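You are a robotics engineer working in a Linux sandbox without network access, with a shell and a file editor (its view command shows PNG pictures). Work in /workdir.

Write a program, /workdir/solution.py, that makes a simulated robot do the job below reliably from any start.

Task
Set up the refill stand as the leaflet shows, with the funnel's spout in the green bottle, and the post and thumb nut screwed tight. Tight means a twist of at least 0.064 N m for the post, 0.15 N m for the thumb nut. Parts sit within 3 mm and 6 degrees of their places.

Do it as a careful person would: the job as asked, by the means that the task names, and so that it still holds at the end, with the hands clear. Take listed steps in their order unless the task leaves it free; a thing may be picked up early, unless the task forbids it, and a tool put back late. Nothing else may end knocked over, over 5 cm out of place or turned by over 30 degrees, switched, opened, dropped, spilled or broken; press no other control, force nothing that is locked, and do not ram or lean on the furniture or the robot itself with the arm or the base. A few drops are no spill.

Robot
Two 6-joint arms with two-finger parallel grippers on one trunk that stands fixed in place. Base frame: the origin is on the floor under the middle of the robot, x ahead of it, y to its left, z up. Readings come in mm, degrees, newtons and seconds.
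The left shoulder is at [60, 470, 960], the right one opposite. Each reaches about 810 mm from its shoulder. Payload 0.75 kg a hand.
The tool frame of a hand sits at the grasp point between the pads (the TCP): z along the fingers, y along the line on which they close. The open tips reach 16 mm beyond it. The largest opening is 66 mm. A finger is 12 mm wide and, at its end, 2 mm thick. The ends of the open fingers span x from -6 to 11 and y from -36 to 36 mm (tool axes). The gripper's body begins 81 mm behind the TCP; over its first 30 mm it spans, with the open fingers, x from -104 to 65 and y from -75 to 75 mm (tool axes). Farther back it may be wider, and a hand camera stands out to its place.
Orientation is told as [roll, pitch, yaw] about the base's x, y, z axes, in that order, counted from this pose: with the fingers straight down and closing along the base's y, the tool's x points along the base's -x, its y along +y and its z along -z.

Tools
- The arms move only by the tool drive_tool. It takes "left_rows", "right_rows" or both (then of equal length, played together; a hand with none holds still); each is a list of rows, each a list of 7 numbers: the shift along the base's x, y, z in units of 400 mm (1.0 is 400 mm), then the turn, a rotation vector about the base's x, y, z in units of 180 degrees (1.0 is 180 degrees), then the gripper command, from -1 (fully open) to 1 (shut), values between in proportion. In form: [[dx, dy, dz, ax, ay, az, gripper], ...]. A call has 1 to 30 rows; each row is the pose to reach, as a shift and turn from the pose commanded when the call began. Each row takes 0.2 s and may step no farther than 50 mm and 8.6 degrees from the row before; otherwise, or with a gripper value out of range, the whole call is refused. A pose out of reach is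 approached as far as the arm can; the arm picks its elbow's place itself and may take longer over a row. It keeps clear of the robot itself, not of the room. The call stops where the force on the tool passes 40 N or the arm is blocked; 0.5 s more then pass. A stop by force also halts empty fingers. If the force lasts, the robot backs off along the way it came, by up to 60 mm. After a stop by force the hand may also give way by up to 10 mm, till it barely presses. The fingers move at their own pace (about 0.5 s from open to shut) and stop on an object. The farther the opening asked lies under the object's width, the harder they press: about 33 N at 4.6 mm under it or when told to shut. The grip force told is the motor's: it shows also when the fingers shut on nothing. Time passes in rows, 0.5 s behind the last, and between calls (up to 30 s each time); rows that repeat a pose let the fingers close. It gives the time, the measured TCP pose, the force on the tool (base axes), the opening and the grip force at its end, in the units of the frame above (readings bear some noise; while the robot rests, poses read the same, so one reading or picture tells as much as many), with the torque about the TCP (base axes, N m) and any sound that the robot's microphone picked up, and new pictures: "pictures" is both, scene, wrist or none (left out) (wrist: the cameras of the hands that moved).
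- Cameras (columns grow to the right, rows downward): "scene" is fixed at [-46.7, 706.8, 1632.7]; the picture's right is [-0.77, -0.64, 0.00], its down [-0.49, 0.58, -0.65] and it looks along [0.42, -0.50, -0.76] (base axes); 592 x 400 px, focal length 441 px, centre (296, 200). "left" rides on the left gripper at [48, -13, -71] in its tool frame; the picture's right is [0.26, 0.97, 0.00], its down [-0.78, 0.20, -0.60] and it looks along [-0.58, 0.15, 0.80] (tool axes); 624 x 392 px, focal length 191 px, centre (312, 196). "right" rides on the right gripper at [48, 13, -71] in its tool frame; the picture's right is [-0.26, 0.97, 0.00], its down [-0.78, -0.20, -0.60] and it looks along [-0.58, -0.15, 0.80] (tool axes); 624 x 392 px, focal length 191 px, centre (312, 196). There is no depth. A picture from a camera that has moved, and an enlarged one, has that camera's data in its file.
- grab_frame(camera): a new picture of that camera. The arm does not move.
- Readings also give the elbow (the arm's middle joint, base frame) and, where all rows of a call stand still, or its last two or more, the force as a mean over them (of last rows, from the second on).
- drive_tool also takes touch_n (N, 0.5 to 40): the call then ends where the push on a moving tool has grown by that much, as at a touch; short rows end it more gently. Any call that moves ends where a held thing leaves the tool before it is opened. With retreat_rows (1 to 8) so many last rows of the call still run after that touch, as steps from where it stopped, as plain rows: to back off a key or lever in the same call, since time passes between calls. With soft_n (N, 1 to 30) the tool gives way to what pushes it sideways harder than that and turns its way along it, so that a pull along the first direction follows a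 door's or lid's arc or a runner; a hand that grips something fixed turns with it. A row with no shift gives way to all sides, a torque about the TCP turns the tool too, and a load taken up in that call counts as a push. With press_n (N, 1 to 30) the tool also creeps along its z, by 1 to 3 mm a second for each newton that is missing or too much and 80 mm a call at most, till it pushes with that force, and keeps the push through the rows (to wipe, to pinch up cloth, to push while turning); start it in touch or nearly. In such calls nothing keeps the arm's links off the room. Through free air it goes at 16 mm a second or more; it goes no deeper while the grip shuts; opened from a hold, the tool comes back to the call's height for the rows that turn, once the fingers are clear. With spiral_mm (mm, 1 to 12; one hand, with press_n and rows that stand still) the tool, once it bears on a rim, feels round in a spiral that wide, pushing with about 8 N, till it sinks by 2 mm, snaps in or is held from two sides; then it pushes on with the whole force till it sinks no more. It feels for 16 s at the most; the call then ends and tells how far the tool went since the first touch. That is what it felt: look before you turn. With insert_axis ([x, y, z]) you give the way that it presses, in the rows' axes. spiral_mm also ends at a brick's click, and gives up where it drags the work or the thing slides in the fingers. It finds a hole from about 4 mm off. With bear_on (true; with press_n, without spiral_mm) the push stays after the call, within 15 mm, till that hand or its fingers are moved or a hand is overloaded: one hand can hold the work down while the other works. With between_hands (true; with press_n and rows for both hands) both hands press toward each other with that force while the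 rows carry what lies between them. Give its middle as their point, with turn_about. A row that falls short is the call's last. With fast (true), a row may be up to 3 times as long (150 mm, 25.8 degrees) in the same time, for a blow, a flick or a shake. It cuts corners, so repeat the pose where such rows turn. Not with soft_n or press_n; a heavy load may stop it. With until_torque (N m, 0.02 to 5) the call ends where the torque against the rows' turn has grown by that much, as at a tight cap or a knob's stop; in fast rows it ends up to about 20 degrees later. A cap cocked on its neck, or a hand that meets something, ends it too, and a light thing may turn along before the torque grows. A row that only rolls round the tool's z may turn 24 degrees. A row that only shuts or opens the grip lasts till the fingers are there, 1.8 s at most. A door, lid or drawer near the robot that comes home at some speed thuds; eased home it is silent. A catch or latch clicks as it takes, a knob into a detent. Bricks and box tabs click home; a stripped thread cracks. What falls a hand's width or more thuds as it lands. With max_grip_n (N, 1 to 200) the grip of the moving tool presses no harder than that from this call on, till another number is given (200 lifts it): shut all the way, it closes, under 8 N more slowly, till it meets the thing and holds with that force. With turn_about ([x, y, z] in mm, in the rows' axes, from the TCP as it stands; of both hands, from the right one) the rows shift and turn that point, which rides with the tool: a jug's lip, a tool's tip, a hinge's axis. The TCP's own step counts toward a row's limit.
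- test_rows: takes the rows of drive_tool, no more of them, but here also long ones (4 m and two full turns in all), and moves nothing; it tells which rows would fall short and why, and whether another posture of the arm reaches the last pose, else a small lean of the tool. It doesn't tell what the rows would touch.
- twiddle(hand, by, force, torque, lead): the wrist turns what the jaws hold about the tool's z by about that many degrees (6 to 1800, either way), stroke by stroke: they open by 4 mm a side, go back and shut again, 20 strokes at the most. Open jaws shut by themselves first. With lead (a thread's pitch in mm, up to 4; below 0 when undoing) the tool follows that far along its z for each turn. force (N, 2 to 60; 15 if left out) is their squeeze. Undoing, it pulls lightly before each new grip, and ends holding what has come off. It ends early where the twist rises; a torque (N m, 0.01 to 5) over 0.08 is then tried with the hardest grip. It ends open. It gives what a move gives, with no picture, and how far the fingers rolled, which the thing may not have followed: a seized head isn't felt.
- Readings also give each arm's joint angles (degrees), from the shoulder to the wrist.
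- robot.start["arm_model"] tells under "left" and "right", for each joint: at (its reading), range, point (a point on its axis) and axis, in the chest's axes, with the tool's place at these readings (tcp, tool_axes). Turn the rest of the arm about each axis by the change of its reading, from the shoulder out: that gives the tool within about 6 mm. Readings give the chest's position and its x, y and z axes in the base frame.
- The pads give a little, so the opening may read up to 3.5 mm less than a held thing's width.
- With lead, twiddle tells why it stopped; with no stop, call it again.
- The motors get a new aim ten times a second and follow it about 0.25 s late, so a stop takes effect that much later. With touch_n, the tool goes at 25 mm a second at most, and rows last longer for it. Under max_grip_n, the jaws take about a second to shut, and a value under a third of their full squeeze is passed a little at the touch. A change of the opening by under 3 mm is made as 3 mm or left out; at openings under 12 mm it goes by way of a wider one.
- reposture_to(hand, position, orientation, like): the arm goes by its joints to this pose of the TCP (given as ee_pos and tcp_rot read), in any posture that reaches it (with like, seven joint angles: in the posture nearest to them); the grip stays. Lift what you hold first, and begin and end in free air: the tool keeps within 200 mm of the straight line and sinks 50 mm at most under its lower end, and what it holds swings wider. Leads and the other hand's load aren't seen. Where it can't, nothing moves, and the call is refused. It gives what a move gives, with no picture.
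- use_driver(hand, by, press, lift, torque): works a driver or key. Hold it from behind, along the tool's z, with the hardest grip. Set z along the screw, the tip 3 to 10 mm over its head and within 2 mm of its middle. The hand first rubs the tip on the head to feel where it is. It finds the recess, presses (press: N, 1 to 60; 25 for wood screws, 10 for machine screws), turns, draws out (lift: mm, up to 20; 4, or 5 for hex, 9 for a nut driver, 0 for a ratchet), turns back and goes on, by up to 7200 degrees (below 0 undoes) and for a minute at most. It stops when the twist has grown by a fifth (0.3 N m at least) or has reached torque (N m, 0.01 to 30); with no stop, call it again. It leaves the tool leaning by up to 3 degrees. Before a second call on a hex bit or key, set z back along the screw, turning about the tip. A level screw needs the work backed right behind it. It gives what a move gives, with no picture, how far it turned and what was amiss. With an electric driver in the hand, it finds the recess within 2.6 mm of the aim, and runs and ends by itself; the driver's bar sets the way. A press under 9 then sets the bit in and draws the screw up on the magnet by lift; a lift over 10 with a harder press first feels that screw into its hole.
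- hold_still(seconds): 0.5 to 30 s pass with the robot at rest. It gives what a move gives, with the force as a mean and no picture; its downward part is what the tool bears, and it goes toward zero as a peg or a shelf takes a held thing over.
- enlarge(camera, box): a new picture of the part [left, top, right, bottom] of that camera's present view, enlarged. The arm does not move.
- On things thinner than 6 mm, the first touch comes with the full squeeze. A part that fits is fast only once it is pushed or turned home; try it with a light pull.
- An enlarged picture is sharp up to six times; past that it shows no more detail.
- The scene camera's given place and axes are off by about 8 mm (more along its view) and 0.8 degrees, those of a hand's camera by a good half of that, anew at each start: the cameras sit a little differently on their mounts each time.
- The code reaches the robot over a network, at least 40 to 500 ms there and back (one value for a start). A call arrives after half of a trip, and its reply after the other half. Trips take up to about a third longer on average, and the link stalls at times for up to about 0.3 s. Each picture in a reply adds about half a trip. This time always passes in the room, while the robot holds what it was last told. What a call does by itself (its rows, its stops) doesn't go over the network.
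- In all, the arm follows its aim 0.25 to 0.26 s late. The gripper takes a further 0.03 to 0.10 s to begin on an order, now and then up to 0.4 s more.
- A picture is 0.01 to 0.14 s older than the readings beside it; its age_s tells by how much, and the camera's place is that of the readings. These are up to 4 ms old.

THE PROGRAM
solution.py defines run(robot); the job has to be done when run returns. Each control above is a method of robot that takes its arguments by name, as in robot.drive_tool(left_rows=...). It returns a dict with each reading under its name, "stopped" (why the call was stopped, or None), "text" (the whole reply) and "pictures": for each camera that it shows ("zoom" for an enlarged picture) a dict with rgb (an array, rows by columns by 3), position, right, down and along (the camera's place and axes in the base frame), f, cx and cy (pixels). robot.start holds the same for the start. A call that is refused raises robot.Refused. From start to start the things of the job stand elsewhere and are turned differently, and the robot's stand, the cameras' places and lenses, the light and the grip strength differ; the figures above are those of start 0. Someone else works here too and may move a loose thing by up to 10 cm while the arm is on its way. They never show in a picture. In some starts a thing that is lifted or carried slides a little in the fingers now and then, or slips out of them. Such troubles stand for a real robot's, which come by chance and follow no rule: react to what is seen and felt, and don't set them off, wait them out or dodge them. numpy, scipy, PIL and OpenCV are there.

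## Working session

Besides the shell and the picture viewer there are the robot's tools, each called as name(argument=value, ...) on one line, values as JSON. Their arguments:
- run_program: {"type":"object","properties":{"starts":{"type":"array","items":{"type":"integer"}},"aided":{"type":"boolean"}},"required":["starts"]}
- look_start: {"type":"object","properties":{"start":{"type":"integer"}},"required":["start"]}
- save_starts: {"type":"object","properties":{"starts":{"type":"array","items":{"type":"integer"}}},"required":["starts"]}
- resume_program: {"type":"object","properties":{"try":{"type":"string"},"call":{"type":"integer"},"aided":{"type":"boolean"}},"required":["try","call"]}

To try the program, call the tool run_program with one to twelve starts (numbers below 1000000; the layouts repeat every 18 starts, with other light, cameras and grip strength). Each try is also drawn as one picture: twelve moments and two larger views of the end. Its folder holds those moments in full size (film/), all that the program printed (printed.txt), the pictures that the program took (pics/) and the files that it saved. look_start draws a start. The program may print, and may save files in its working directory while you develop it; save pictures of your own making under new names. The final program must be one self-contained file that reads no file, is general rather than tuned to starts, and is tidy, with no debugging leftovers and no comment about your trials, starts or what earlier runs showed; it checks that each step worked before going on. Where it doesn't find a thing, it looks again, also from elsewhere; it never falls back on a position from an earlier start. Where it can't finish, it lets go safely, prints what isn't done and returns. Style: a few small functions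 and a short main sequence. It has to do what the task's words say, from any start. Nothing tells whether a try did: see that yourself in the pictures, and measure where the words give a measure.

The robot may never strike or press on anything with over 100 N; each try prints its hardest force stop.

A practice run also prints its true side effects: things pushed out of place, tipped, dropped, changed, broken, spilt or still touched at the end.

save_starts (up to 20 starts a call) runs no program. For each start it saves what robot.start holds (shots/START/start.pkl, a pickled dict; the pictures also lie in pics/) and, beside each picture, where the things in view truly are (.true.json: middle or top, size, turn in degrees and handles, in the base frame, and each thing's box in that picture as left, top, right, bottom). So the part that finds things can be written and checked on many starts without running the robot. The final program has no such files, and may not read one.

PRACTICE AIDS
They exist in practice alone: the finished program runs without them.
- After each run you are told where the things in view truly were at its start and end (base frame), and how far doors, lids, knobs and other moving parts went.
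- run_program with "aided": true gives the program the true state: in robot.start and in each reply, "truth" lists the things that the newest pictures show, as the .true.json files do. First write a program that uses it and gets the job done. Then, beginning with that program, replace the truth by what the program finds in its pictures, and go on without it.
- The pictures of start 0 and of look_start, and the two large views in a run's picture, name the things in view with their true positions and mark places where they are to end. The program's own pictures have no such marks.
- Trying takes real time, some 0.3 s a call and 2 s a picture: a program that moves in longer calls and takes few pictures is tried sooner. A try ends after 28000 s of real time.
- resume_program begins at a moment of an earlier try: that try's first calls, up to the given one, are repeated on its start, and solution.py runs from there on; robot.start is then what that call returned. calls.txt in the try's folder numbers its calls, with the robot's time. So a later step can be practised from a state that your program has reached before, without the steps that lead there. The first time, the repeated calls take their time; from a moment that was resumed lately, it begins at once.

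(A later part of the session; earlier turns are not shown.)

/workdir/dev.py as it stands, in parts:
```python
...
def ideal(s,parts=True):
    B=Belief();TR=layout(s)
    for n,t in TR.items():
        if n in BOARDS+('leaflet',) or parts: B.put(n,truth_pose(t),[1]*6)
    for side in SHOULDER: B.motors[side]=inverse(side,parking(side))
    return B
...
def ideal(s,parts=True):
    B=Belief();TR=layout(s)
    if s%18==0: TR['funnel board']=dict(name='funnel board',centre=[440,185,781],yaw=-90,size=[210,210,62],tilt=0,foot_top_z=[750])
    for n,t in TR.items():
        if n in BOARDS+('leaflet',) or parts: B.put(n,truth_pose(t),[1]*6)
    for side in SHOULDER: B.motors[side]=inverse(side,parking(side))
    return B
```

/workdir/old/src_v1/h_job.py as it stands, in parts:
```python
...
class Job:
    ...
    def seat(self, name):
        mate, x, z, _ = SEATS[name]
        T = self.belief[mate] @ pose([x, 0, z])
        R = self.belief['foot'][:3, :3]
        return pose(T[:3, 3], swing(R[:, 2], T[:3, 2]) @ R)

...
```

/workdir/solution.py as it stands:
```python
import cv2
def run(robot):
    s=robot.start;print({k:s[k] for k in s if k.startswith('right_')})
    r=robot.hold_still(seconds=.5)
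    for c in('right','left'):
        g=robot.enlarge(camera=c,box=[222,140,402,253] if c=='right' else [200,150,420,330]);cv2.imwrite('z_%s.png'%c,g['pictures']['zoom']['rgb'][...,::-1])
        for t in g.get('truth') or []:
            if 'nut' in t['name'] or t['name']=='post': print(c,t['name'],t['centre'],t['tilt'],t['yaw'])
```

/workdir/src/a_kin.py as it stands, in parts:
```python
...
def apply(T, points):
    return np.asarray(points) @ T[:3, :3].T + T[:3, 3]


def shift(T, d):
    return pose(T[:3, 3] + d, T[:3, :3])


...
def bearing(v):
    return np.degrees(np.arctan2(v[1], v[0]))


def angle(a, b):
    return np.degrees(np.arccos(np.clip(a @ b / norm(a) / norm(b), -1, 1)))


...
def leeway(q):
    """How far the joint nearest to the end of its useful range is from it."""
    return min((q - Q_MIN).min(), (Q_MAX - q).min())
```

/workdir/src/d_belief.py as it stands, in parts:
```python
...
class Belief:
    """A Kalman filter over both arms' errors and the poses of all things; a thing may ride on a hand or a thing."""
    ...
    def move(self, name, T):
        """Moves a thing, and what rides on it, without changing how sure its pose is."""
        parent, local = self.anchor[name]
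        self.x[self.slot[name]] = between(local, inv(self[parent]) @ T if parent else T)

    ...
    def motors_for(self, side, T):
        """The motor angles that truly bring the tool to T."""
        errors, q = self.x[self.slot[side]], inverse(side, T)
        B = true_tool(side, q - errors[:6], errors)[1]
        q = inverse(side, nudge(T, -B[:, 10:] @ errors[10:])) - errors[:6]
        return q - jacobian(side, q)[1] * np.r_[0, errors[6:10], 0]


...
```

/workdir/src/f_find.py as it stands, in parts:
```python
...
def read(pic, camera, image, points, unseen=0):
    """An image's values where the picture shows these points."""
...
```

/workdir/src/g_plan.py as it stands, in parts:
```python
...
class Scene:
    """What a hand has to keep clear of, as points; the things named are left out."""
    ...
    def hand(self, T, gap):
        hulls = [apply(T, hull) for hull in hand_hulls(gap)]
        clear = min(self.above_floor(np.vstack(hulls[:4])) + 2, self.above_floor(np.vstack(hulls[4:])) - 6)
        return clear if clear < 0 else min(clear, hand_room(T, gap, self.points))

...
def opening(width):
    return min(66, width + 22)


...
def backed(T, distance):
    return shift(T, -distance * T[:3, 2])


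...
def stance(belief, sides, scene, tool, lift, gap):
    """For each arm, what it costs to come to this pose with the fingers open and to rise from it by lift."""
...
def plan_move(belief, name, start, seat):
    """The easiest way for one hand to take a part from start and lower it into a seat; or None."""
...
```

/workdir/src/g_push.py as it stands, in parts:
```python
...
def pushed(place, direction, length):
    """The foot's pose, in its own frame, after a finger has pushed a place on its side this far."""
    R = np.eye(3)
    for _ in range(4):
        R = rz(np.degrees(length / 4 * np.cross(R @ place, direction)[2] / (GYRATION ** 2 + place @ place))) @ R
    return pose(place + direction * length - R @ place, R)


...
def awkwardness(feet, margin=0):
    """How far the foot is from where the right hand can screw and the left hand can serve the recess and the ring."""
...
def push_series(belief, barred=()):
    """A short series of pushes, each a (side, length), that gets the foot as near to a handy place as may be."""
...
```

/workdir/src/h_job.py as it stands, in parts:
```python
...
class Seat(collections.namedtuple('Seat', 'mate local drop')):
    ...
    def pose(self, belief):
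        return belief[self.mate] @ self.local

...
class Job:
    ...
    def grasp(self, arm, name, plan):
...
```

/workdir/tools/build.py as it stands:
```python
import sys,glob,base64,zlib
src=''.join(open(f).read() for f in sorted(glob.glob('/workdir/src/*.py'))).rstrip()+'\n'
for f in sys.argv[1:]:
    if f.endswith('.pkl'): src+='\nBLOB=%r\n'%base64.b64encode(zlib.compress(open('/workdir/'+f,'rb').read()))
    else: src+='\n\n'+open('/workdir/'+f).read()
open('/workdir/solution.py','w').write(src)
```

```bash
cd /workdir && cat > t30.py <<'EOF'
from dev import *
for s in range(18):
    B=ideal(s);F=B['foot'];rec=apply(F,[RECESS,0,0]);st=apply(F,[STUD,0,0])
    out='%2d yaw %4.0f recess %.0f stud %.0f awk %.0f'%(s,bearing(F[:,0]),norm((rec-SHOULDER['left'])[:2]),norm((st-SHOULDER['right'])[:2]),awkwardness(F))
    ser=push_series(B);out+=' pushes %d'%len(ser)
    for k,l in ser: F=F@pushed(*FLANKS[k],l)
    B.move('foot',F);rec=apply(F,[RECESS,0,0]);out+=' -> yaw %4.0f recess %.0f awk %.0f'%(bearing(F[:,0]),norm((rec-SHOULDER['left'])[:2]),awkwardness(F))
    for n in ('post','sleeve'): B.put(n,SEATS[n].pose(B),[1]*6,'foot')
    p=plan_move(B,'cup',B['cup'],SEATS['cup']);out+=' cup %s'%(p and '%.1f %s tilt %.0f'%(p.cost,p.side,angle(p.grasp[:3,2],-UP)))
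    print(out,flush=True)
EOF
export OMP_NUM_THREADS=1 OPENBLAS_NUM_THREADS=1; time python3 t30.py
```

```text
 0 yaw  -34 recess 714 stud 563 awk 189 pushes 5 -> yaw   56 recess 627 awk 0 cup 19.9 left tilt 20
 1 yaw  158 recess 671 stud 599 awk 75 pushes 2 -> yaw  141 recess 655 awk 0 cup 21.8 left tilt 30
 2 yaw -180 recess 576 stud 591 awk 61 pushes 3 -> yaw  180 recess 584 awk 0 cup 17.2 left tilt 10
 3 yaw  168 recess 592 stud 467 awk 0 pushes 0 -> yaw  168 recess 592 awk 0 cup 17.4 left tilt 10
 4 yaw   41 recess 683 stud 507 awk 18 pushes 1 -> yaw   48 recess 648 awk 0 cup 20.0 left tilt 30
 5 yaw   98 recess 685 stud 435 awk 20 pushes 2 -> yaw   98 recess 656 awk 0 cup 21.5 left tilt 30
 6 yaw   91 recess 579 stud 479 awk 0 pushes 0 -> yaw   91 recess 579 awk 0 cup 17.1 left tilt 10
 7 yaw   31 recess 671 stud 562 awk 47 pushes 3 -> yaw   59 recess 646 awk 0 cup 21.3 left tilt 30
 8 yaw  131 recess 637 stud 456 awk 0 pushes 0 -> yaw  131 recess 637 awk 0 cup 19.6 left tilt 30
 9 yaw   23 recess 611 stud 565 awk 56 pushes 2 -> yaw   47 recess 564 awk 0 cup 15.8 left tilt 0
10 yaw   15 recess 575 stud 495 awk 33 pushes 2 -> yaw   46 recess 543 awk 0 cup 15.6 left tilt 0
11 yaw  153 recess 638 stud 511 awk 0 pushes 0 -> yaw  153 recess 638 awk 0 cup 20.7 left tilt 30
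12 yaw -158 recess 681 stud 569 awk 78 pushes 3 -> yaw  158 recess 652 awk 0 cup 20.2 left tilt 30
13 yaw  -70 recess 763 stud 552 awk 275 pushes 9 -> yaw  139 recess 654 awk 0 cup 21.6 left tilt 30
14 yaw  -89 recess 678 stud 578 awk 187 pushes 5 -> yaw -178 recess 604 awk 0 cup 18.4 left tilt 10
15 yaw   19 recess 551 stud 568 awk 65 pushes 2 -> yaw   44 recess 576 awk 0 cup 16.9 left tilt 0
16 yaw   17 recess 633 stud 471 awk 30 pushes 2 -> yaw   57 recess 617 awk 0 cup 19.5 left tilt 20
17 yaw  -23 recess 637 stud 579 awk 139 pushes 4 -> yaw   57 recess 598 awk 0 cup 17.8 left tilt 10
real	0m58.041s
user	0m57.160s
sys	0m0.332s
```

```bash
cd /workdir && ls runs/024_start40/state*; cat > t31.py <<'EOF'
from dev import *
st=pickle.load(open('runs/024_start40/state0323.pkl','rb'));B=Belief();B.__dict__.update(st['belief']);A=st['arms']['left']
name='cup';seat=SEATS[name];goal,grasp=seat.pose(B),inv(B[name])@B['left']
scene=Scene(B,name,extra=[apply(goal,SKIN[name])]);s2=Scene(B,name)
print(grasp,A['gap'])
for a in range(0,360,10):
    T=goal@pose(R=rz(a))@grasp;ps=[T,backed(T,50),shift(T,21*UP),backed(T,20)]
    print(a,np.array([leeway(B.motors_for('left',P)) for P in ps[:3]]),np.array([scene.hand(P,66) for P in ps]),np.array([s2.hand(P,66) for P in ps]))
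EOF
python3 t31.py
```

```text
runs/024_start40/state0040.pkl
runs/024_start40/state0041.pkl
runs/024_start40/state0061.pkl
runs/024_start40/state0120.pkl
runs/024_start40/state0197.pkl
runs/024_start40/state0305.pkl
runs/024_start40/state0323.pkl
runs/024_start40/state0327.pkl
runs/024_start40/state0420.pkl
runs/024_start40/state0466.pkl
runs/024_start40/state0544.pkl
runs/024_start40/state0558.pkl
runs/024_start40/state0573.pkl
runs/024_start40/state0628.pkl
runs/024_start40/state0715.pkl
runs/024_start40/state0751.pkl
runs/024_start40/state0783.pkl
runs/024_start40/state0815.pkl
runs/024_start40/state0847.pkl
runs/024_start40/state0880.pkl
runs/024_start40/state0912.pkl
[[-0.35 -0.86  0.37 -1.82]
 [-0.61  0.5   0.61 -3.2 ]
 [-0.71 -0.01 -0.7  23.19]
 [ 0.    0.    0.    1.  ]] 56.3
0 [-19.23 -19.23 -19.24] [-10.41   2.69  -9.92  -8.33] [-10.41   2.69  -9.92  -8.33]
10 [-19.23 -19.23 -19.23] [-6.89  9.27 -5.82 -5.15] [-6.89  9.27 -5.82 -5.15]
20 [-19.23 -19.23 -19.23] [-0.11 -3.14  0.05  1.18] [-0.11 -3.14  0.05  1.18]
30 [-19.23 -19.23 -19.23] [  0.15 -13.91   3.47   0.15] [  0.15 -13.91   3.47   0.15]
40 [-19.23 -19.23 -19.23] [  0.15 -13.66   4.55  -1.98] [  0.15 -13.66   6.42  -1.98]
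50 [-19.24 -19.24 -19.24] [  0.56 -14.28   4.19  -1.99] [  0.56 -14.28   6.82  -1.99]
60 [-19.24 -19.24 -19.24] [-0.99 -7.73  4.65 -0.99] [-0.99 -7.73  4.65 -0.99]
70 [-19.24 -19.24 -19.24] [0.94 9.44 4.53 1.07] [0.94 9.44 9.99 1.07]
80 [-19.24 -19.24 -19.24] [-3.29  9.75  4.21 -6.25] [-3.29  9.75  7.94 -6.25]
90 [-19.25 -19.25 -19.25] [0.9  9.9  2.68 2.45] [0.9  9.9  2.68 2.45]
100 [-19.25 -19.25 -19.25] [ 0.71 19.78  4.51  4.26] [ 0.71 25.52 16.22 11.07]
110 [-19.26 -19.26 -19.26] [ 0.51 19.36  4.22  4.27] [ 0.51 27.7  16.8  11.26]
120 [-19.26 -19.26 -19.26] [ 0.93 19.16  4.99  4.9 ] [ 0.93 27.73 16.68 11.05]
130 [-19.27 -19.27 -19.27] [ 0.85 19.78  4.49  4.26] [ 0.85 27.46 16.44 11.53]
140 [-19.28 -19.28 -19.28] [ 0.75 19.36  4.21  4.27] [ 0.75 27.34 16.41 11.59]
150 [-19.28  -3.07 -19.28] [ 1.18 19.16  4.98  4.9 ] [ 1.18 27.54 16.44 11.26]
160 [-4.02  6.16 -1.59] [ 0.94 19.78  4.48  4.26] [ 0.94 27.51 16.45 11.52]
170 [ 1.73 11.72  4.13] [ 1.07 19.36  4.19  4.27] [ 1.07 27.6  16.44 11.  ]
180 [ 5.28 12.63  7.7 ] [ 0.9  19.16  4.95  4.9 ] [ 0.9  27.82 16.63 10.85]
190 [4.21 2.55 5.78] [ 0.71 19.78  4.48  4.26] [ 0.71 27.43 16.7  11.  ]
200 [-1.81 -4.88  0.13] [ 0.51 19.36  4.16  4.27] [ 0.51 27.82 16.23 10.92]
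210 [-0.75 -3.47  1.09] [ 0.93 19.16  4.93  4.9 ] [ 0.93 27.73  8.72 11.2 ]
220 [6.41 5.03 7.89] [ 0.1  19.78  2.34  4.26] [ 0.1  22.47  2.34  9.68]
230 [ 4.49 14.64  6.9 ] [-4.24 12.95 -4.48  1.52] [-4.24 12.95 -4.48  1.52]
240 [ 0.49 10.5   2.88] [-10.18   4.71  -9.61  -5.76] [-10.18   4.71  -9.61  -5.76]
250 [-6.21  4.33 -3.73] [-13.18  -2.65 -14.41 -10.6 ] [-13.18  -2.65 -14.41 -10.6 ]
260 [-19.28  -7.19 -19.28] [-15.4   -8.48 -15.4  -11.28] [-15.4   -8.48 -15.4  -11.28]
270 [-19.28 -19.27 -19.28] [-15.3   -7.55 -15.47 -15.41] [-15.3   -7.55 -15.47 -15.41]
280 [-19.27 -19.27 -19.27] [-24.71  -3.7  -20.56 -17.1 ] [-24.71  -3.7  -20.56 -17.1 ]
290 [-19.26 -19.26 -19.26] [-32.02 -16.23 -30.9  -22.36] [-32.02 -16.23 -30.9  -22.36]
300 [-19.26 -19.26 -19.26] [-34.98 -21.62 -32.51 -25.73] [-34.98 -21.62 -32.51 -25.73]
310 [-19.25 -19.25 -19.25] [-33.97 -19.21 -31.27 -23.54] [-33.97 -19.21 -31.27 -23.54]
320 [-19.25 -19.25 -19.25] [-27.28  -8.36 -24.53 -19.4 ] [-27.28  -8.36 -24.53 -19.4 ]
330 [-19.24 -19.24 -19.24] [-18.16  -4.64 -15.34 -15.2 ] [-18.16  -4.64 -15.34 -15.2 ]
340 [-19.24 -19.24 -19.24] [-15.31  -8.32 -15.13 -13.12] [-15.31  -8.32 -15.13 -13.12]
350 [-19.24 -19.24 -19.24] [-15.49  -4.24 -15.11  -9.91] [-15.49  -4.24 -15.11  -9.91]
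```

```bash
cd /workdir && cat > e.py <<'EOF'
from tools.sub import sub
sub('g_push',"- 665,","- 675,")
sub('g_plan',"def stance(belief, sides, scene, tool, lift, gap):","def stance(belief, sides, scene, tool, lift, gap, grace=0):")
sub('g_plan',"clear = min(clear, scene.hand(T, gap))\n        if clear < 1.5","clear = min(clear, scene.hand(T, gap) + grace)\n        if clear < 1.5")
sub('g_plan',"seat.drop + 15, opening(arm.gap))[0] for G in options]","seat.drop + 15, opening(arm.gap), 3)[0] for G in options]")
EOF
python3 e.py; sed -n '/    def hand(self/,/^$/p' src/g_plan.py; python3 tools/build.py devlog.py && python3 -c "
import ast;ast.parse(open('solution.py').read())"; python3 -m pyflakes solution.py 2>/dev/null | head
```

```text
    def hand(self, T, gap):
        hulls = [apply(T, hull) for hull in hand_hulls(gap)]
        clear = min(self.above_floor(np.vstack(hulls[:4])) + 2, self.above_floor(np.vstack(hulls[4:])) - 6)
        return clear if clear < 0 else min(clear, hand_room(T, gap, self.points))
```

run_program(starts=[38,40,42,43,45,50,53,67,36,37,41,52], aided=true)

```text
start 38: the program ran to its end; ended at 1535 s after 1215 calls; force stops 0; side effects: none; picture: runs/027_start38/film.png
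truly, at the start (base frame, mm): stand foot middle [392.0, -19.0, 765.0], turned -180.0 degrees; spacer sleeve middle [480.0, -275.0, 815.0], turned -87.0 degrees; ring arm middle [342.0, -280.0, 771.0], turned 99.0 degrees; bottle cup middle [325.0, 374.0, 768.0], turned -87.0 degrees; refill bottle middle [400.0, 364.0, 802.0], turned -177.0 degrees; funnel middle [472.0, 256.0, 798.0], turned 82.0 degrees; strainer middle [317.0, 188.0, 766.0], turned -34.0 degrees; funnel lid middle [483.0, 159.0, 769.0], turned -29.0 degrees; post middle [476.0, -175.0, 839.0], turned -87.0 degrees; thumb nut middle [316.0, -175.0, 763.0], turned -110.0 degrees; post board middle [413.0, -223.0, 775.0], turned -87.0 degrees; funnel board middle [377.0, 273.0, 781.0], turned -93.0 degrees; crumpled wet wipe middle [644.0, -126.0, 762.0], its own corners [[578.0, -87.0, 778.0], [610.0, -163.0, 753.0], [680.0, -180.0, 770.0], [669.0, -83.0, 753.0]], 54% lying open; refill stand leaflet middle [671.0, 287.0, 883.0], turned -94.0 degrees
truly, at the end (base frame, mm): stand foot middle [365.0, -98.0, 765.0], turned 159.0 degrees; spacer sleeve middle [412.0, -116.0, 825.0], turned 63.0 degrees; ring arm middle [371.0, -101.0, 899.0], turned 160.0 degrees; bottle cup middle [339.0, -89.0, 772.0], turned 128.0 degrees; refill bottle middle [339.0, -89.0, 810.0], turned -1.0 degrees; funnel middle [339.0, -90.0, 886.0], turned -26.0 degrees; strainer middle [339.0, -90.0, 928.0], turned -125.0 degrees; funnel lid middle [339.0, -90.0, 946.0], turned -33.0 degrees; post middle [412.0, -116.0, 849.0], turned 163.0 degrees; thumb nut middle [412.0, -116.0, 921.0], turned -144.0 degrees; funnel board middle [377.0, 273.0, 781.0], turned -93.0 degrees; post board middle [385.0, -265.0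, 775.0], turned -100.0 degrees
truly, parts that move: elbow rub flip lid turns from 0 (shut) to 150 (open) degrees: -0 at the start, -0 to -0 on the way, -0 at the end
Trying again: something is in the way of the right hand.
Trying again: the ring arm is not where it was.
The stand is set up.

start 40: the program ran to its end; ended at 1223 s after 975 calls; force stops 0; side effects: none; picture: runs/027_start40/film.png
truly, at the start (base frame, mm): stand foot middle [462.0, -84.0, 765.0], turned 41.0 degrees; spacer sleeve middle [500.0, -361.0, 815.0], turned -90.0 degrees; ring arm middle [395.0, -384.0, 771.0], turned 100.0 degrees; bottle cup middle [346.0, 281.0, 768.0], turned -90.0 degrees; refill bottle middle [430.0, 270.0, 802.0], turned -113.0 degrees; funnel middle [524.0, 119.0, 771.0], turned -67.0 degrees; strainer middle [337.0, 131.0, 766.0], turned -90.0 degrees; funnel lid middle [400.0, 189.0, 770.0], turned -90.0 degrees; post middle [500.0, -261.0, 839.0], turned -90.0 degrees; thumb nut middle [348.0, -248.0, 763.0], turned 85.0 degrees; funnel board middle [404.0, 189.0, 781.0], turned -90.0 degrees; post board middle [435.0, -307.0, 775.0], turned -90.0 degrees; refill stand leaflet middle [753.0, 172.0, 883.0], turned -90.0 degrees
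truly, at the end (base frame, mm): stand foot middle [451.0, -69.0, 765.0], turned 49.0 degrees; spacer sleeve middle [419.0, -107.0, 825.0], turned 17.0 degrees; ring arm middle [447.0, -73.0, 899.0], turned 49.0 degrees; bottle cup middle [469.0, -47.0, 772.0], turned 146.0 degrees; refill bottle middle [469.0, -47.0, 810.0], turned 167.0 degrees; funnel middle [470.0, -48.0, 886.0], turned -91.0 degrees; strainer middle [470.0, -48.0, 928.0], turned -173.0 degrees; funnel lid middle [470.0, -48.0, 946.0], turned 11.0 degrees; post middle [418.0, -107.0, 849.0], turned 161.0 degrees; thumb nut middle [418.0, -107.0, 921.0], turned -25.0 degrees; post board middle [435.0, -307.0, 775.0], turned -90.0 degrees; funnel board middle [401.0, 191.0, 781.0], turned -90.0 degrees
The stand is set up.

start 42: the program ran to its end; ended at 2176 s after 1362 calls; force stops 0; side effects: none; picture: runs/027_start42/film.png
truly, at the start (base frame, mm): stand foot middle [364.0, -51.0, 765.0], turned 91.0 degrees; spacer sleeve middle [421.0, -344.0, 815.0], turned -81.0 degrees; ring arm middle [302.0, -418.0, 769.0], turned -40.0 degrees; bottle cup middle [280.0, 263.0, 768.0], turned 48.0 degrees; refill bottle middle [501.0, 253.0, 769.0], turned 84.0 degrees; funnel middle [409.0, 163.0, 798.0], turned 128.0 degrees; strainer middle [243.0, 137.0, 766.0], turned 92.0 degrees; funnel lid middle [319.0, 177.0, 770.0], turned -93.0 degrees; post middle [406.0, -245.0, 839.0], turned -81.0 degrees; thumb nut middle [255.0, -247.0, 763.0], turned 34.0 degrees; funnel board middle [323.0, 177.0, 781.0], turned -93.0 degrees; post board middle [348.0, -299.0, 775.0], turned -81.0 degrees; crumpled wet wipe middle [594.0, -226.0, 762.0], its own corners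 [[528.0, -187.0, 778.0], [560.0, -263.0, 753.0], [630.0, -280.0, 770.0], [619.0, -183.0, 753.0]], 54% lying open; refill stand leaflet middle [629.0, 109.0, 883.0], turned -98.0 degrees; fresh wet wipe middle [639.0, -341.0, 760.0], its own corners [[564.0, -323.0, 760.0], [564.0, -360.0, 760.0], [714.0, -360.0, 760.0], [714.0, -322.0, 760.0]], 65% lying open; pack of wet wipes middle [640.0, -342.0, 759.0]
truly, at the end (base frame, mm): stand foot middle [346.0, -20.0, 765.0], turned 76.0 degrees; spacer sleeve middle [334.0, -68.0, 825.0], turned -162.0 degrees; ring arm middle [345.0, -26.0, 899.0], turned 75.0 degrees; bottle cup middle [354.0, 8.0, 772.0], turned 148.0 degrees; refill bottle middle [353.0, 8.0, 810.0], turned -13.0 degrees; funnel middle [409.0, 166.0, 798.0], turned 127.0 degrees; strainer middle [243.0, 140.0, 766.0], turned 92.0 degrees; funnel lid middle [319.0, 180.0, 770.0], turned -93.0 degrees; post middle [334.0, -68.0, 849.0], turned -90.0 degrees; thumb nut middle [334.0, -68.0, 921.0], turned 24.0 degrees; post board middle [348.0, -299.0, 775.0], turned -81.0 degrees; funnel board middle [323.0, 180.0, 781.0], turned -93.0 degrees
truly, parts that move: foot talc flip lid turns from 0 (shut) to 150 (open) degrees: -0 at the start, -0 to -0 on the way, -0 at the end
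Trying again: the thumb nut is not tight.
Trying again: the right arm was stopped.
Trying again: the thumb nut is not found.
Trying again: the thumb nut is not found.
Trying again: the thumb nut is not found.
Trying again: the thumb nut is not found.
Trying again: the thumb nut is not found.
Trying again: the thumb nut is not found.
Trying again: the thumb nut is not found.
Trying again: the thumb nut is not found.
Trying again: the thumb nut is not found.
Not done: position the foot, mount the thumb nut, screw the thumb nut, mount the funnel, mount the strainer, mount the lid, inspect the stand.

start 43: the program ran to its end; ended at 1625 s after 1043 calls; force stops 1, the hardest at 41 N; side effects: none; picture: runs/027_start43/film.png
truly, at the start (base frame, mm): stand foot middle [491.0, -38.0, 765.0], turned 31.0 degrees; spacer sleeve middle [558.0, -328.0, 815.0], turned -89.0 degrees; ring arm middle [456.0, -349.0, 771.0], turned -172.0 degrees; bottle cup middle [433.0, 317.0, 768.0], turned 169.0 degrees; refill bottle middle [512.0, 332.0, 802.0], turned 34.0 degrees; funnel middle [561.0, 135.0, 798.0], turned -158.0 degrees; strainer middle [403.0, 114.0, 765.0], turned 91.0 degrees; funnel lid middle [481.0, 231.0, 770.0], turned -86.0 degrees; post middle [556.0, -228.0, 839.0], turned -89.0 degrees; thumb nut middle [392.0, -178.0, 762.0], turned 5.0 degrees; post board middle [492.0, -274.0, 775.0], turned -89.0 degrees; funnel board middle [485.0, 231.0, 781.0], turned -86.0 degrees
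truly, at the end (base frame, mm): stand foot middle [534.0, -58.0, 765.0], turned 26.0 degrees; spacer sleeve middle [490.0, -80.0, 825.0], turned -70.0 degrees; ring arm middle [456.0, -349.0, 771.0], turned -172.0 degrees; bottle cup middle [433.0, 317.0, 768.0], turned 169.0 degrees; refill bottle middle [512.0, 332.0, 802.0], turned 34.0 degrees; funnel middle [561.0, 135.0, 798.0], turned -158.0 degrees; strainer middle [403.0, 114.0, 765.0], turned 91.0 degrees; funnel lid middle [481.0, 231.0, 770.0], turned -86.0 degrees; post middle [489.0, -80.0, 849.0], turned -52.0 degrees; thumb nut middle [392.0, -177.0, 762.0], turned 5.0 degrees; post board middle [492.0, -274.0, 775.0], turned -89.0 degrees
truly, parts that move: elbow rub flip lid turns from 0 (shut) to 150 (open) degrees: -0 at the start, -0 to -0 on the way, -0 at the end
Trying again: something is in the way of the right hand.
Trying again: something is in the way of the right hand.
Trying again: something is in the way of the right hand.
Trying again: something is in the way of the right hand.
Trying again: no hand can bring the cup to its place.
Trying again: no hand can bring the cup to its place.
Trying again: no hand can bring the cup to its place.
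Trying again: no hand can bring the cup to its place.
Trying again: no hand can bring the cup to its place.
Trying again: no hand can bring the cup to its place.
Trying again: no hand can bring the cup to its place.
Trying again: no hand can bring the cup to its place.
Not done: mount the cup, mount the bottle, mount the ring arm, mount the thumb nut, screw the thumb nut, mount the funnel, mount the strainer, mount the lid, inspect the stand.

start 45: the program ran to its end; ended at 1822 s after 1309 calls; force stops 0; side effects: none; picture: runs/027_start45/film.png
truly, at the start (base frame, mm): stand foot middle [442.0, 4.0, 765.0], turned 23.0 degrees; spacer sleeve middle [484.0, -263.0, 815.0], turned -80.0 degrees; ring arm middle [402.0, -301.0, 771.0], turned 129.0 degrees; bottle cup middle [319.0, 319.0, 768.0], turned 95.0 degrees; refill bottle middle [497.0, 308.0, 802.0], turned -87.0 degrees; funnel middle [442.0, 223.0, 798.0], turned -155.0 degrees; strainer middle [337.0, 132.0, 766.0], turned -90.0 degrees; funnel lid middle [315.0, 223.0, 770.0], turned -89.0 degrees; post middle [467.0, -165.0, 839.0], turned -80.0 degrees; thumb nut middle [308.0, -268.0, 762.0], turned 180.0 degrees; funnel board middle [385.0, 223.0, 781.0], turned -96.0 degrees; post board middle [410.0, -220.0, 775.0], turned -80.0 degrees; refill stand leaflet middle [677.0, 248.0, 883.0], turned -95.0 degrees; crumpled wet wipe middle [644.0, -176.0, 762.0], its own corners [[578.0, -137.0, 778.0], [610.0, -213.0, 753.0], [680.0, -230.0, 770.0], [669.0, -133.0, 753.0]], 54% lying open; fresh wet wipe middle [689.0, -291.0, 760.0], its own corners [[614.0, -273.0, 760.0], [614.0, -310.0, 760.0], [764.0, -310.0, 760.0], [764.0, -272.0, 760.0]], 65% lying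 open; pack of wet wipes middle [690.0, -292.0, 759.0]
truly, at the end (base frame, mm): stand foot middle [360.0, -37.0, 765.0], turned 48.0 degrees; spacer sleeve middle [327.0, -74.0, 825.0], turned -98.0 degrees; ring arm middle [356.0, -42.0, 899.0], turned 48.0 degrees; bottle cup middle [379.0, -17.0, 772.0], turned -174.0 degrees; refill bottle middle [379.0, -17.0, 810.0], turned 70.0 degrees; funnel middle [379.0, -18.0, 886.0], turned 105.0 degrees; strainer middle [380.0, -18.0, 928.0], turned 170.0 degrees; funnel lid middle [380.0, -18.0, 946.0], turned 18.0 degrees; post middle [327.0, -74.0, 849.0], turned 78.0 degrees; thumb nut middle [327.0, -74.0, 921.0], turned -99.0 degrees; funnel board middle [385.0, 223.0, 781.0], turned -96.0 degrees; post board middle [410.0, -220.0, 775.0], turned -81.0 degrees
truly, parts that move: hand lotion flip lid turns from 0 (shut) to 150 (open) degrees: -0 at the start, -0 to -0 on the way, -0 at the end
Trying again: the foot is not where it was.
Trying again: the foot is not where it was.
Trying again: the foot is not where it was.
Trying again: the foot is not where it was.
Trying again: the foot is not where it was.
Trying again: the foot is not where it was.
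The stand is set up.

start 50: the program ran to its end; ended at 1912 s after 1342 calls; force stops 3, the hardest at 40 N; side effects: basket was pushed out of place; picture: runs/027_start50/film.png
truly, at the start (base frame, mm): stand foot middle [426.0, -72.0, 765.0], turned -89.0 degrees; spacer sleeve middle [398.0, -397.0, 815.0], turned -94.0 degrees; ring arm middle [327.0, -257.0, 771.0], turned 22.0 degrees; bottle cup middle [266.0, 199.0, 768.0], turned -74.0 degrees; refill bottle middle [412.0, 262.0, 802.0], turned -107.0 degrees; funnel middle [464.0, 108.0, 798.0], turned -170.0 degrees; strainer middle [372.0, 82.0, 766.0], turned 66.0 degrees; funnel lid middle [344.0, 161.0, 770.0], turned -74.0 degrees; post middle [405.0, -298.0, 839.0], turned -94.0 degrees; thumb nut middle [448.0, -320.0, 762.0], turned 169.0 degrees; funnel board middle [347.0, 162.0, 781.0], turned -74.0 degrees; post board middle [337.0, -338.0, 775.0], turned -94.0 degrees; refill stand leaflet middle [626.0, 133.0, 883.0], turned -87.0 degrees; crumpled wet wipe middle [594.0, -226.0, 762.0], its own corners [[528.0, -187.0, 778.0], [560.0, -263.0, 753.0], [630.0, -280.0, 770.0], [619.0, -183.0, 753.0]], 54% lying open
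truly, at the end (base frame, mm): stand foot middle [354.0, -120.0, 765.0], turned 171.0 degrees; spacer sleeve middle [404.0, -128.0, 825.0], turned 52.0 degrees; ring arm middle [361.0, -121.0, 899.0], turned 171.0 degrees; bottle cup middle [327.0, -117.0, 772.0], turned 32.0 degrees; refill bottle middle [327.0, -117.0, 810.0], turned 83.0 degrees; funnel middle [327.0, -116.0, 886.0], turned 95.0 degrees; strainer middle [327.0, -117.0, 928.0], turned -22.0 degrees; funnel lid middle [327.0, -117.0, 946.0], turned -136.0 degrees; post middle [403.0, -128.0, 849.0], turned 2.0 degrees; thumb nut middle [403.0, -128.0, 921.0], turned 162.0 degrees; post board middle [336.0, -338.0, 775.0], turned -94.0 degrees; funnel board middle [347.0, 162.0, 781.0], turned -74.0 degrees
truly, parts that move: elbow rub flip lid turns from 0 (shut) to 150 (open) degrees: -0 at the start, -0 to -0 on the way, -0 at the end; night lotion flip lid turns from 0 (shut) to 150 (open) degrees: -0 at the start, -0 to -0 on the way, -0 at the end; foot talc flip lid turns from 0 (shut) to 150 (open) degrees: -0 at the start, -0 to -0 on the way, -0 at the end; hand lotion flip lid turns from 0 (shut) to 150 (open) degrees: -0 at the start, -0 to -0 on the way, -0 at the end
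The stand is set up.

start 53: the program ran to its end; ended at 7496 s after 5488 calls; force stops 0; side effects: none; picture: runs/027_start53/film.png
truly, at the start (base frame, mm): stand foot middle [436.0, -14.0, 765.0], turned -23.0 degrees; spacer sleeve middle [448.0, -311.0, 815.0], turned -99.0 degrees; ring arm middle [315.0, -341.0, 770.0], turned -29.0 degrees; bottle cup middle [323.0, 316.0, 768.0], turned 81.0 degrees; refill bottle middle [460.0, 305.0, 802.0], turned -105.0 degrees; funnel middle [507.0, 165.0, 770.0], turned -106.0 degrees; strainer middle [352.0, 115.0, 766.0], turned 110.0 degrees; funnel lid middle [378.0, 225.0, 770.0], turned -88.0 degrees; post middle [464.0, -213.0, 839.0], turned -99.0 degrees; thumb nut middle [512.0, -189.0, 762.0], turned -86.0 degrees; post board middle [392.0, -247.0, 775.0], turned -99.0 degrees; funnel board middle [382.0, 225.0, 781.0], turned -88.0 degrees; crumpled wet wipe middle [644.0, -176.0, 762.0], its own corners [[578.0, -137.0, 778.0], [610.0, -213.0, 753.0], [680.0, -230.0, 770.0], [669.0, -133.0, 753.0]], 54% lying open; refill stand leaflet middle [692.0, 123.0, 883.0], turned -91.0 degrees; fresh wet wipe middle [689.0, -291.0, 760.0], its own corners [[614.0, -273.0, 760.0], [614.0, -310.0, 760.0], [764.0, -310.0, 760.0], [764.0, -272.0, 760.0]], 65% lying open; pack of wet wipes middle [690.0, -292.0, 759.0]
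truly, at the end (base frame, mm): stand foot middle [402.0, -52.0, 765.0], turned 53.0 degrees; spacer sleeve middle [372.0, -92.0, 825.0], turned -126.0 degrees; ring arm middle [391.0, -53.0, 898.0], turned 64.0 degrees; bottle cup middle [420.0, -30.0, 772.0], turned 152.0 degrees; refill bottle middle [420.0, -31.0, 810.0], turned -29.0 degrees; funnel middle [406.0, -22.0, 886.0], turned 161.0 degrees; strainer middle [406.0, -23.0, 928.0], turned 22.0 degrees; funnel lid middle [406.0, -24.0, 946.0], turned -77.0 degrees; thumb nut middle [373.0, -92.0, 921.0], turned 172.0 degrees; post board middle [392.0, -248.0, 775.0], turned -99.0 degrees; funnel board middle [380.0, 226.0, 781.0], turned -88.0 degrees
truly, parts that move: night lotion flip lid turns from 0 (shut) to 150 (open) degrees: -0 at the start, -0 to -0 on the way, -0 at the end
Trying again: the sleeve does not go in.
Trying again: the sleeve does not go in.
Trying again: the foot is not where it was.
Trying again: the right arm was stopped.
Trying again: the sleeve does not go in.
Trying again: the right arm was stopped.
Trying again: the right arm was stopped.
Trying again: the thumb nut is not tight.
Trying again: the thumb nut is not tight.
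Trying again: the thumb nut is not tight.
Trying again: the thumb nut is not tight.
Trying again: the thumb nut is not tight.
Trying again: the thumb nut is not tight.
Trying again: the funnel does not sit right.
Trying again: the strainer is not where it was.
Trying again: the left arm was stopped.
The stand is set up.

start 67: the program ran to its end; ended at 2993 s after 2179 calls; force stops 0; side effects: none; picture: runs/027_start67/film.png
truly, at the start (base frame, mm): stand foot middle [477.0, -136.0, 765.0], turned -70.0 degrees; spacer sleeve middle [511.0, -402.0, 815.0], turned -85.0 degrees; ring arm middle [444.0, -447.0, 771.0], turned 101.0 degrees; bottle cup middle [383.0, 210.0, 768.0], turned 119.0 degrees; refill bottle middle [604.0, 197.0, 769.0], turned 103.0 degrees; funnel middle [547.0, 23.0, 798.0], turned 141.0 degrees; strainer middle [456.0, 12.0, 766.0], turned -26.0 degrees; funnel lid middle [476.0, 111.0, 770.0], turned 84.0 degrees; post middle [501.0, -303.0, 839.0], turned -85.0 degrees; thumb nut middle [377.0, -461.0, 761.0], turned -39.0 degrees; funnel board middle [452.0, 121.0, 781.0], turned -89.0 degrees; post board middle [441.0, -354.0, 775.0], turned -85.0 degrees; refill stand leaflet middle [737.0, 95.0, 883.0], turned -97.0 degrees
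truly, at the end (base frame, mm): stand foot middle [413.0, -120.0, 765.0], turned 145.0 degrees; spacer sleeve middle [453.0, -148.0, 825.0], turned -32.0 degrees; ring arm middle [418.0, -124.0, 899.0], turned 145.0 degrees; bottle cup middle [390.0, -104.0, 772.0], turned 23.0 degrees; refill bottle middle [390.0, -104.0, 810.0], turned -12.0 degrees; funnel middle [390.0, -104.0, 886.0], turned 65.0 degrees; strainer middle [390.0, -105.0, 928.0], turned -77.0 degrees; funnel lid middle [390.0, -106.0, 946.0], turned -34.0 degrees; post middle [454.0, -148.0, 849.0], turned -127.0 degrees; thumb nut middle [454.0, -148.0, 921.0], turned 164.0 degrees; post board middle [441.0, -354.0, 775.0], turned -85.0 degrees
truly, parts that move: spray bottle trigger turns from 0 (shut) to 20 (open) degrees: -0 at the start, -0 to -0 on the way, -0 at the end; foot talc flip lid turns from 0 (shut) to 150 (open) degrees: -0 at the start, -0 to -0 on the way, -0 at the end
Trying again: the sleeve does not go in.
Trying again: the sleeve does not go in.
Trying again: the left arm was stopped.
Trying again: the right arm was stopped.
The stand is set up.

start 36: the program ran to its end; ended at 1223 s after 980 calls; force stops 1, the hardest at 40 N; side effects: none; picture: runs/027_start36/film.png
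truly, at the start (base frame, mm): stand foot middle [476.0, -77.0, 765.0], turned -34.0 degrees; spacer sleeve middle [511.0, -396.0, 815.0], turned -101.0 degrees; ring arm middle [440.0, -267.0, 771.0], turned -13.0 degrees; bottle cup middle [358.0, 284.0, 767.0], turned 124.0 degrees; refill bottle middle [444.0, 252.0, 802.0], turned 10.0 degrees; funnel middle [495.0, 86.0, 798.0], turned 38.0 degrees; strainer middle [523.0, 261.0, 766.0], turned 59.0 degrees; funnel lid middle [364.0, 83.0, 770.0], turned -75.0 degrees; post middle [531.0, -298.0, 839.0], turned -101.0 degrees; thumb nut middle [350.0, -367.0, 763.0], turned 123.0 degrees; post board middle [458.0, -330.0, 775.0], turned -101.0 degrees; funnel board middle [446.0, 177.0, 781.0], turned -85.0 degrees; crumpled wet wipe middle [694.0, -226.0, 762.0], its own corners [[628.0, -187.0, 778.0], [660.0, -263.0, 753.0], [730.0, -280.0, 770.0], [719.0, -183.0, 753.0]], 54% lying open
truly, at the end (base frame, mm): stand foot middle [411.0, -42.0, 765.0], turned 48.0 degrees; spacer sleeve middle [377.0, -79.0, 825.0], turned 38.0 degrees; ring arm middle [407.0, -47.0, 899.0], turned 48.0 degrees; bottle cup middle [430.0, -22.0, 772.0], turned 124.0 degrees; refill bottle middle [430.0, -22.0, 810.0], turned 0.0 degrees; funnel middle [430.0, -21.0, 886.0], turned -31.0 degrees; strainer middle [430.0, -20.0, 928.0], turned 21.0 degrees; funnel lid middle [429.0, -20.0, 946.0], turned -115.0 degrees; post middle [377.0, -79.0, 849.0], turned 177.0 degrees; thumb nut middle [377.0, -79.0, 921.0], turned 19.0 degrees; post board middle [458.0, -330.0, 775.0], turned -101.0 degrees
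truly, parts that move: foot talc flip lid turns from 0 (shut) to 150 (open) degrees: -0 at the start, -0 to -0 on the way, -0 at the end
Trying again: the cup is not where it was.
The stand is set up.

start 37: the program ran to its end; ended at 1553 s after 1313 calls; force stops 0; side effects: none; picture: runs/027_start37/film.png
truly, at the start (base frame, mm): stand foot middle [484.0, -81.0, 765.0], turned 158.0 degrees; spacer sleeve middle [516.0, -389.0, 815.0], turned -99.0 degrees; ring arm middle [444.0, -339.0, 771.0], turned -93.0 degrees; bottle cup middle [371.0, 215.0, 768.0], turned -91.0 degrees; refill bottle middle [480.0, 250.0, 802.0], turned 12.0 degrees; funnel middle [546.0, 91.0, 792.0], turned 68.0 degrees; strainer middle [540.0, 174.0, 766.0], turned 171.0 degrees; funnel lid middle [433.0, 155.0, 770.0], turned -91.0 degrees; post middle [532.0, -290.0, 839.0], turned -99.0 degrees; thumb nut middle [378.0, -223.0, 763.0], turned -72.0 degrees; funnel board middle [437.0, 155.0, 781.0], turned -91.0 degrees; post board middle [461.0, -324.0, 775.0], turned -99.0 degrees; refill stand leaflet middle [729.0, 151.0, 883.0], turned -96.0 degrees; crumpled wet wipe middle [694.0, -226.0, 762.0], its own corners [[628.0, -187.0, 778.0], [660.0, -263.0, 753.0], [730.0, -280.0, 770.0], [719.0, -183.0, 753.0]], 54% lying open
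truly, at the end (base frame, mm): stand foot middle [435.0, -122.0, 765.0], turned 138.0 degrees; spacer sleeve middle [472.0, -156.0, 825.0], turned -161.0 degrees; ring arm middle [440.0, -126.0, 899.0], turned 138.0 degrees; bottle cup middle [414.0, -104.0, 772.0], turned -43.0 degrees; refill bottle middle [414.0, -104.0, 810.0], turned 106.0 degrees; funnel middle [413.0, -103.0, 886.0], turned 109.0 degrees; strainer middle [413.0, -102.0, 928.0], turned -167.0 degrees; funnel lid middle [414.0, -102.0, 946.0], turned 174.0 degrees; post middle [472.0, -155.0, 849.0], turned 176.0 degrees; thumb nut middle [472.0, -155.0, 921.0], turned -2.0 degrees; post board middle [461.0, -324.0, 775.0], turned -99.0 degrees
truly, parts that move: hand lotion flip lid turns from 0 (shut) to 150 (open) degrees: -0 at the start, -0 to -0 on the way, -0 at the end; foot talc flip lid turns from 0 (shut) to 150 (open) degrees: -0 at the start, -0 to -0 on the way, -0 at the end
Trying again: the foot is not where it was.
Trying again: the lid is not where it was.
The stand is set up.

start 41: the program ran to its end; ended at 1095 s after 908 calls; force stops 0; side effects: none; picture: runs/027_start41/film.png
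truly, at the start (base frame, mm): stand foot middle [398.0, -156.0, 765.0], turned 98.0 degrees; spacer sleeve middle [428.0, -443.0, 815.0], turned -94.0 degrees; ring arm middle [272.0, -489.0, 770.0], turned -84.0 degrees; bottle cup middle [296.0, 172.0, 768.0], turned -107.0 degrees; refill bottle middle [398.0, 243.0, 769.0], turned -2.0 degrees; funnel middle [474.0, 13.0, 770.0], turned -108.0 degrees; strainer middle [281.0, -31.0, 766.0], turned -94.0 degrees; funnel lid middle [351.0, 76.0, 770.0], turned -91.0 degrees; post middle [434.0, -343.0, 839.0], turned -94.0 degrees; thumb nut middle [349.0, -383.0, 763.0], turned 112.0 degrees; funnel board middle [354.0, 76.0, 781.0], turned -91.0 degrees; refill stand leaflet middle [627.0, 69.0, 883.0], turned -87.0 degrees; post board middle [366.0, -384.0, 775.0], turned -94.0 degrees; crumpled wet wipe middle [594.0, -326.0, 762.0], its own corners [[528.0, -287.0, 778.0], [560.0, -363.0, 753.0], [630.0, -380.0, 770.0], [619.0, -283.0, 753.0]], 54% lying open; fresh wet wipe middle [640.0, -441.0, 760.0], its own corners [[564.0, -422.0, 760.0], [565.0, -460.0, 760.0], [715.0, -460.0, 760.0], [714.0, -422.0, 760.0]], 65% lying open; pack of wet wipes middle [640.0, -442.0, 759.0]
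truly, at the end (base frame, mm): stand foot middle [327.0, -172.0, 765.0], turned 96.0 degrees; spacer sleeve middle [333.0, -221.0, 825.0], turned 179.0 degrees; ring arm middle [328.0, -179.0, 899.0], turned 96.0 degrees; bottle cup middle [324.0, -145.0, 772.0], turned 25.0 degrees; refill bottle middle [325.0, -146.0, 810.0], turned -159.0 degrees; funnel middle [325.0, -144.0, 886.0], turned -146.0 degrees; strainer middle [325.0, -144.0, 928.0], turned 13.0 degrees; funnel lid middle [326.0, -144.0, 946.0], turned -106.0 degrees; post middle [333.0, -222.0, 849.0], turned 140.0 degrees; thumb nut middle [333.0, -222.0, 921.0], turned 12.0 degrees; post board middle [366.0, -384.0, 775.0], turned -94.0 degrees
truly, parts that move: night lotion flip lid turns from 0 (shut) to 150 (open) degrees: -0 at the start, -0 to -0 on the way, -0 at the end; elbow rub flip lid turns from 0 (shut) to 150 (open) degrees: -0 at the start, -0 to -0 on the way, -0 at the end; hand lotion flip lid turns from 0 (shut) to 150 (open) degrees: -0 at the start, -0 to -0 on the way, -0 at the end
Trying again: the thumb nut is not tight.
The stand is set up.

start 52: the program ran to its end; ended at 1997 s after 1158 calls; force stops 0; side effects: none; picture: runs/027_start52/film.png
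truly, at the start (base frame, mm): stand foot middle [378.0, -69.0, 765.0], turned 17.0 degrees; spacer sleeve middle [417.0, -333.0, 815.0], turned -90.0 degrees; ring arm middle [352.0, -247.0, 771.0], turned -91.0 degrees; bottle cup middle [331.0, 291.0, 766.0], turned 8.0 degrees; refill bottle middle [421.0, 15.0, 780.0], turned -165.0 degrees; funnel middle [271.0, 170.0, 798.0], turned -2.0 degrees; strainer middle [295.0, 59.0, 765.0], turned -109.0 degrees; funnel lid middle [423.0, 258.0, 770.0], turned 71.0 degrees; post middle [416.0, -233.0, 839.0], turned -90.0 degrees; thumb nut middle [341.0, -342.0, 763.0], turned -27.0 degrees; post board middle [352.0, -279.0, 775.0], turned -90.0 degrees; funnel board middle [350.0, 175.0, 781.0], turned -90.0 degrees; crumpled wet wipe middle [594.0, -226.0, 762.0], its own corners [[528.0, -187.0, 778.0], [560.0, -263.0, 753.0], [630.0, -280.0, 770.0], [619.0, -183.0, 753.0]], 54% lying open; refill stand leaflet middle [663.0, 68.0, 883.0], turned -90.0 degrees; fresh wet wipe middle [639.0, -341.0, 760.0], its own corners [[564.0, -323.0, 760.0], [564.0, -360.0, 760.0], [714.0, -360.0, 760.0], [714.0, -322.0, 760.0]], 65% lying open; pack of wet wipes middle [640.0, -342.0, 759.0]
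truly, at the end (base frame, mm): stand foot middle [336.0, -49.0, 765.0], turned 55.0 degrees; spacer sleeve middle [307.0, -89.0, 825.0], turned 96.0 degrees; ring arm middle [332.0, -54.0, 899.0], turned 55.0 degrees; bottle cup middle [353.0, -26.0, 772.0], turned 159.0 degrees; refill bottle middle [354.0, -26.0, 810.0], turned -147.0 degrees; funnel middle [353.0, -27.0, 886.0], turned -121.0 degrees; strainer middle [353.0, -27.0, 928.0], turned 25.0 degrees; funnel lid middle [354.0, -28.0, 946.0], turned -34.0 degrees; post middle [307.0, -89.0, 849.0], turned -161.0 degrees; thumb nut middle [307.0, -89.0, 921.0], turned -60.0 degrees; post board middle [351.0, -279.0, 775.0], turned -90.0 degrees; funnel board middle [350.0, 175.0, 781.0], turned -90.0 degrees
Trying again: the strainer is not where it was.
Trying again: the strainer does not go in.
The stand is set up.
```

```bash
cd /workdir; cp -r src old/src_v4; cat tools/lg.py; python3 tools/lg.py 027:50 0 2000 'STOP|TROUB|STEP|pushed|seen \[[34]|SOUND' | cut -c1-220 | head -60
```

```text
import sys,glob,re
d=glob.glob('/workdir/runs/%s*'%sys.argv[1].replace(':','_start'))
d=[x for x in d if ':' not in sys.argv[1] or x.endswith('_start'+sys.argv[1].split(':')[1])][0]
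a,b=(int(v) for v in (sys.argv[2:4] or (0,99999)));pat=sys.argv[4] if len(sys.argv)>4 else '.';neg=pat.startswith('!')
for l in open(d+'/log.txt'):
    m=re.match(r'\[(\d+) \d+s \d+r\] *(.*)',l)
    if m and a<=int(m[1])<=b and bool(re.search(pat.lstrip('!'),m[2]))!=neg:
        t=re.sub(r'np\.\w+\(([^)]*)\)',r'\1',m[2]);t=re.sub(r'(\d\.\d\d)\d+',r'\1',t);t=re.sub(r'(\d\d\.\d)\d',r'\1',t);t=re.sub(r' +',' ',t).replace('[ ','[').replace(' ]',']').replace('.0,',',').replace('.0]',']').replace(':0.',':.')
        print(m[1],t[:190])
2 STEP survey table
41 STEP position foot
59 STOPPED drive_tool stopped in row 6 (right hand): the arm was blocked (hand on something outside); the commanded pose is now the measured one
62 pushed 9 50 10.4 [421.4 -65.6 749.4] -91.2
65 seen [422.1 -68.5 749.4] -91.7
83 STOPPED drive_tool stopped in row 6 (right hand): the arm was blocked (hand on something outside); the commanded pose is now the measured one
86 pushed 7 65 5.13 [416.3 -68.0 749.6] -92.6
89 seen [416.4 -69.5 749.5] -93.9
110 STOPPED drive_tool stopped in row 10 (left hand): the force on the tool passed its limit at 40 N (the readings are from after the stop); the commanded pose is now the measured one
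113 pushed 14 50 23.7 [410.5 -90.7 749.7] -96.8
116 seen [415.3 -96.0 749.7] -98.4
134 STOPPED drive_tool stopped in row 5 (right hand): the arm was blocked (hand on something outside); the commanded pose is now the measured one
137 pushed 7 65 3.37 [412.5 -95.1 749.7] -98.9
140 seen [412.3 -95.8 749.7] -99.5
158 STOPPED drive_tool stopped in row 5 (right hand): the arm was blocked (hand on something outside); the commanded pose is now the measured one
161 pushed 9 65 8.13 [407.5 -93.8 749.6] -101.8
164 seen [407.0 -95.9 749.5] -103.1
185 pushed 0 50 47.3 [433.8 -112.5 749.5] -117.4
205 STOPPED drive_tool stopped in row 5 (right hand): the arm was blocked (hand on something outside); the commanded pose is now the measured one
208 pushed 7 65 0.40 [437.4 -106.4 749.8] -119.8
229 STOPPED drive_tool stopped in row 4 (right hand): the arm was blocked (hand on something outside); the commanded pose is now the measured one
232 pushed 9 65 3.01 [434.7 -105.0 750.4] -120.5
253 STOPPED drive_tool stopped in row 4 (right hand): the arm was blocked (hand on something outside); the commanded pose is now the measured one
256 pushed 5 24 0.73 [434.8 -106.5 750.2] -121.0
280 pushed 14 36 32.6 [415.5 -129.5 750.3] -125.2
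300 STOPPED drive_tool stopped in row 4 (right hand): the arm was blocked (hand on something outside); the commanded pose is now the measured one
303 pushed 9 65 5.32 [418.3 -126.3 749.8] -127.8
328 pushed 7 65 5.27 [415.6 -125.1 749.8] -128.4
347 pushed 0 12 18.0 [424.6 -136.5 749.9] -133.0
372 STOPPED drive_tool stopped in row 6 (right hand): the force on the tool passed its limit at 40 N (the readings are from after the stop); the commanded pose is now the measured one
373 STOPPED reposture_to stopped (right hand): the arm was blocked (hand on something outside); the commanded pose is now the measured one
375 pushed 9 65 8.59 [421.7 -126.0 749.8] -134.6
399 STOPPED drive_tool stopped in row 5 (right hand): the arm was blocked (hand on something outside); the commanded pose is now the measured one
402 pushed 7 65 9.33 [414.3 -116.6 749.7] -137.9
423 pushed 0 36 36.1 [412.3 -126.1 749.5] -152.8
448 STOPPED drive_tool stopped in row 7 (right hand): the force on the tool passed its limit at 40 N (the readings are from after the stop); the commanded pose is now the measured one
451 pushed 9 65 41.3 [414.2 -95.1 749.9] -166.7
454 seen [410.8 -86.2 749.9] -165.3
471 pushed 0 24 17.5 [409.9 -98.6 749.7] -170.5
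474 seen [413.8 -93.3 749.7] -169.9
500 pushed 14 65 63.3 [354.7 -92.1 749.7] -178.3
503 seen [352.5 -96.5 749.4] -175.0
504 STEP mount post
551 STEP screw post
627 STEP mount sleeve
728 STEP mount cup
772 STEP mount bottle
824 STEP mount ring arm
927 STEP mount thumb nut
973 STEP screw thumb nut
1199 STEP mount funnel
1249 STEP mount strainer
1287 STEP mount lid
1329 STEP inspect stand
```

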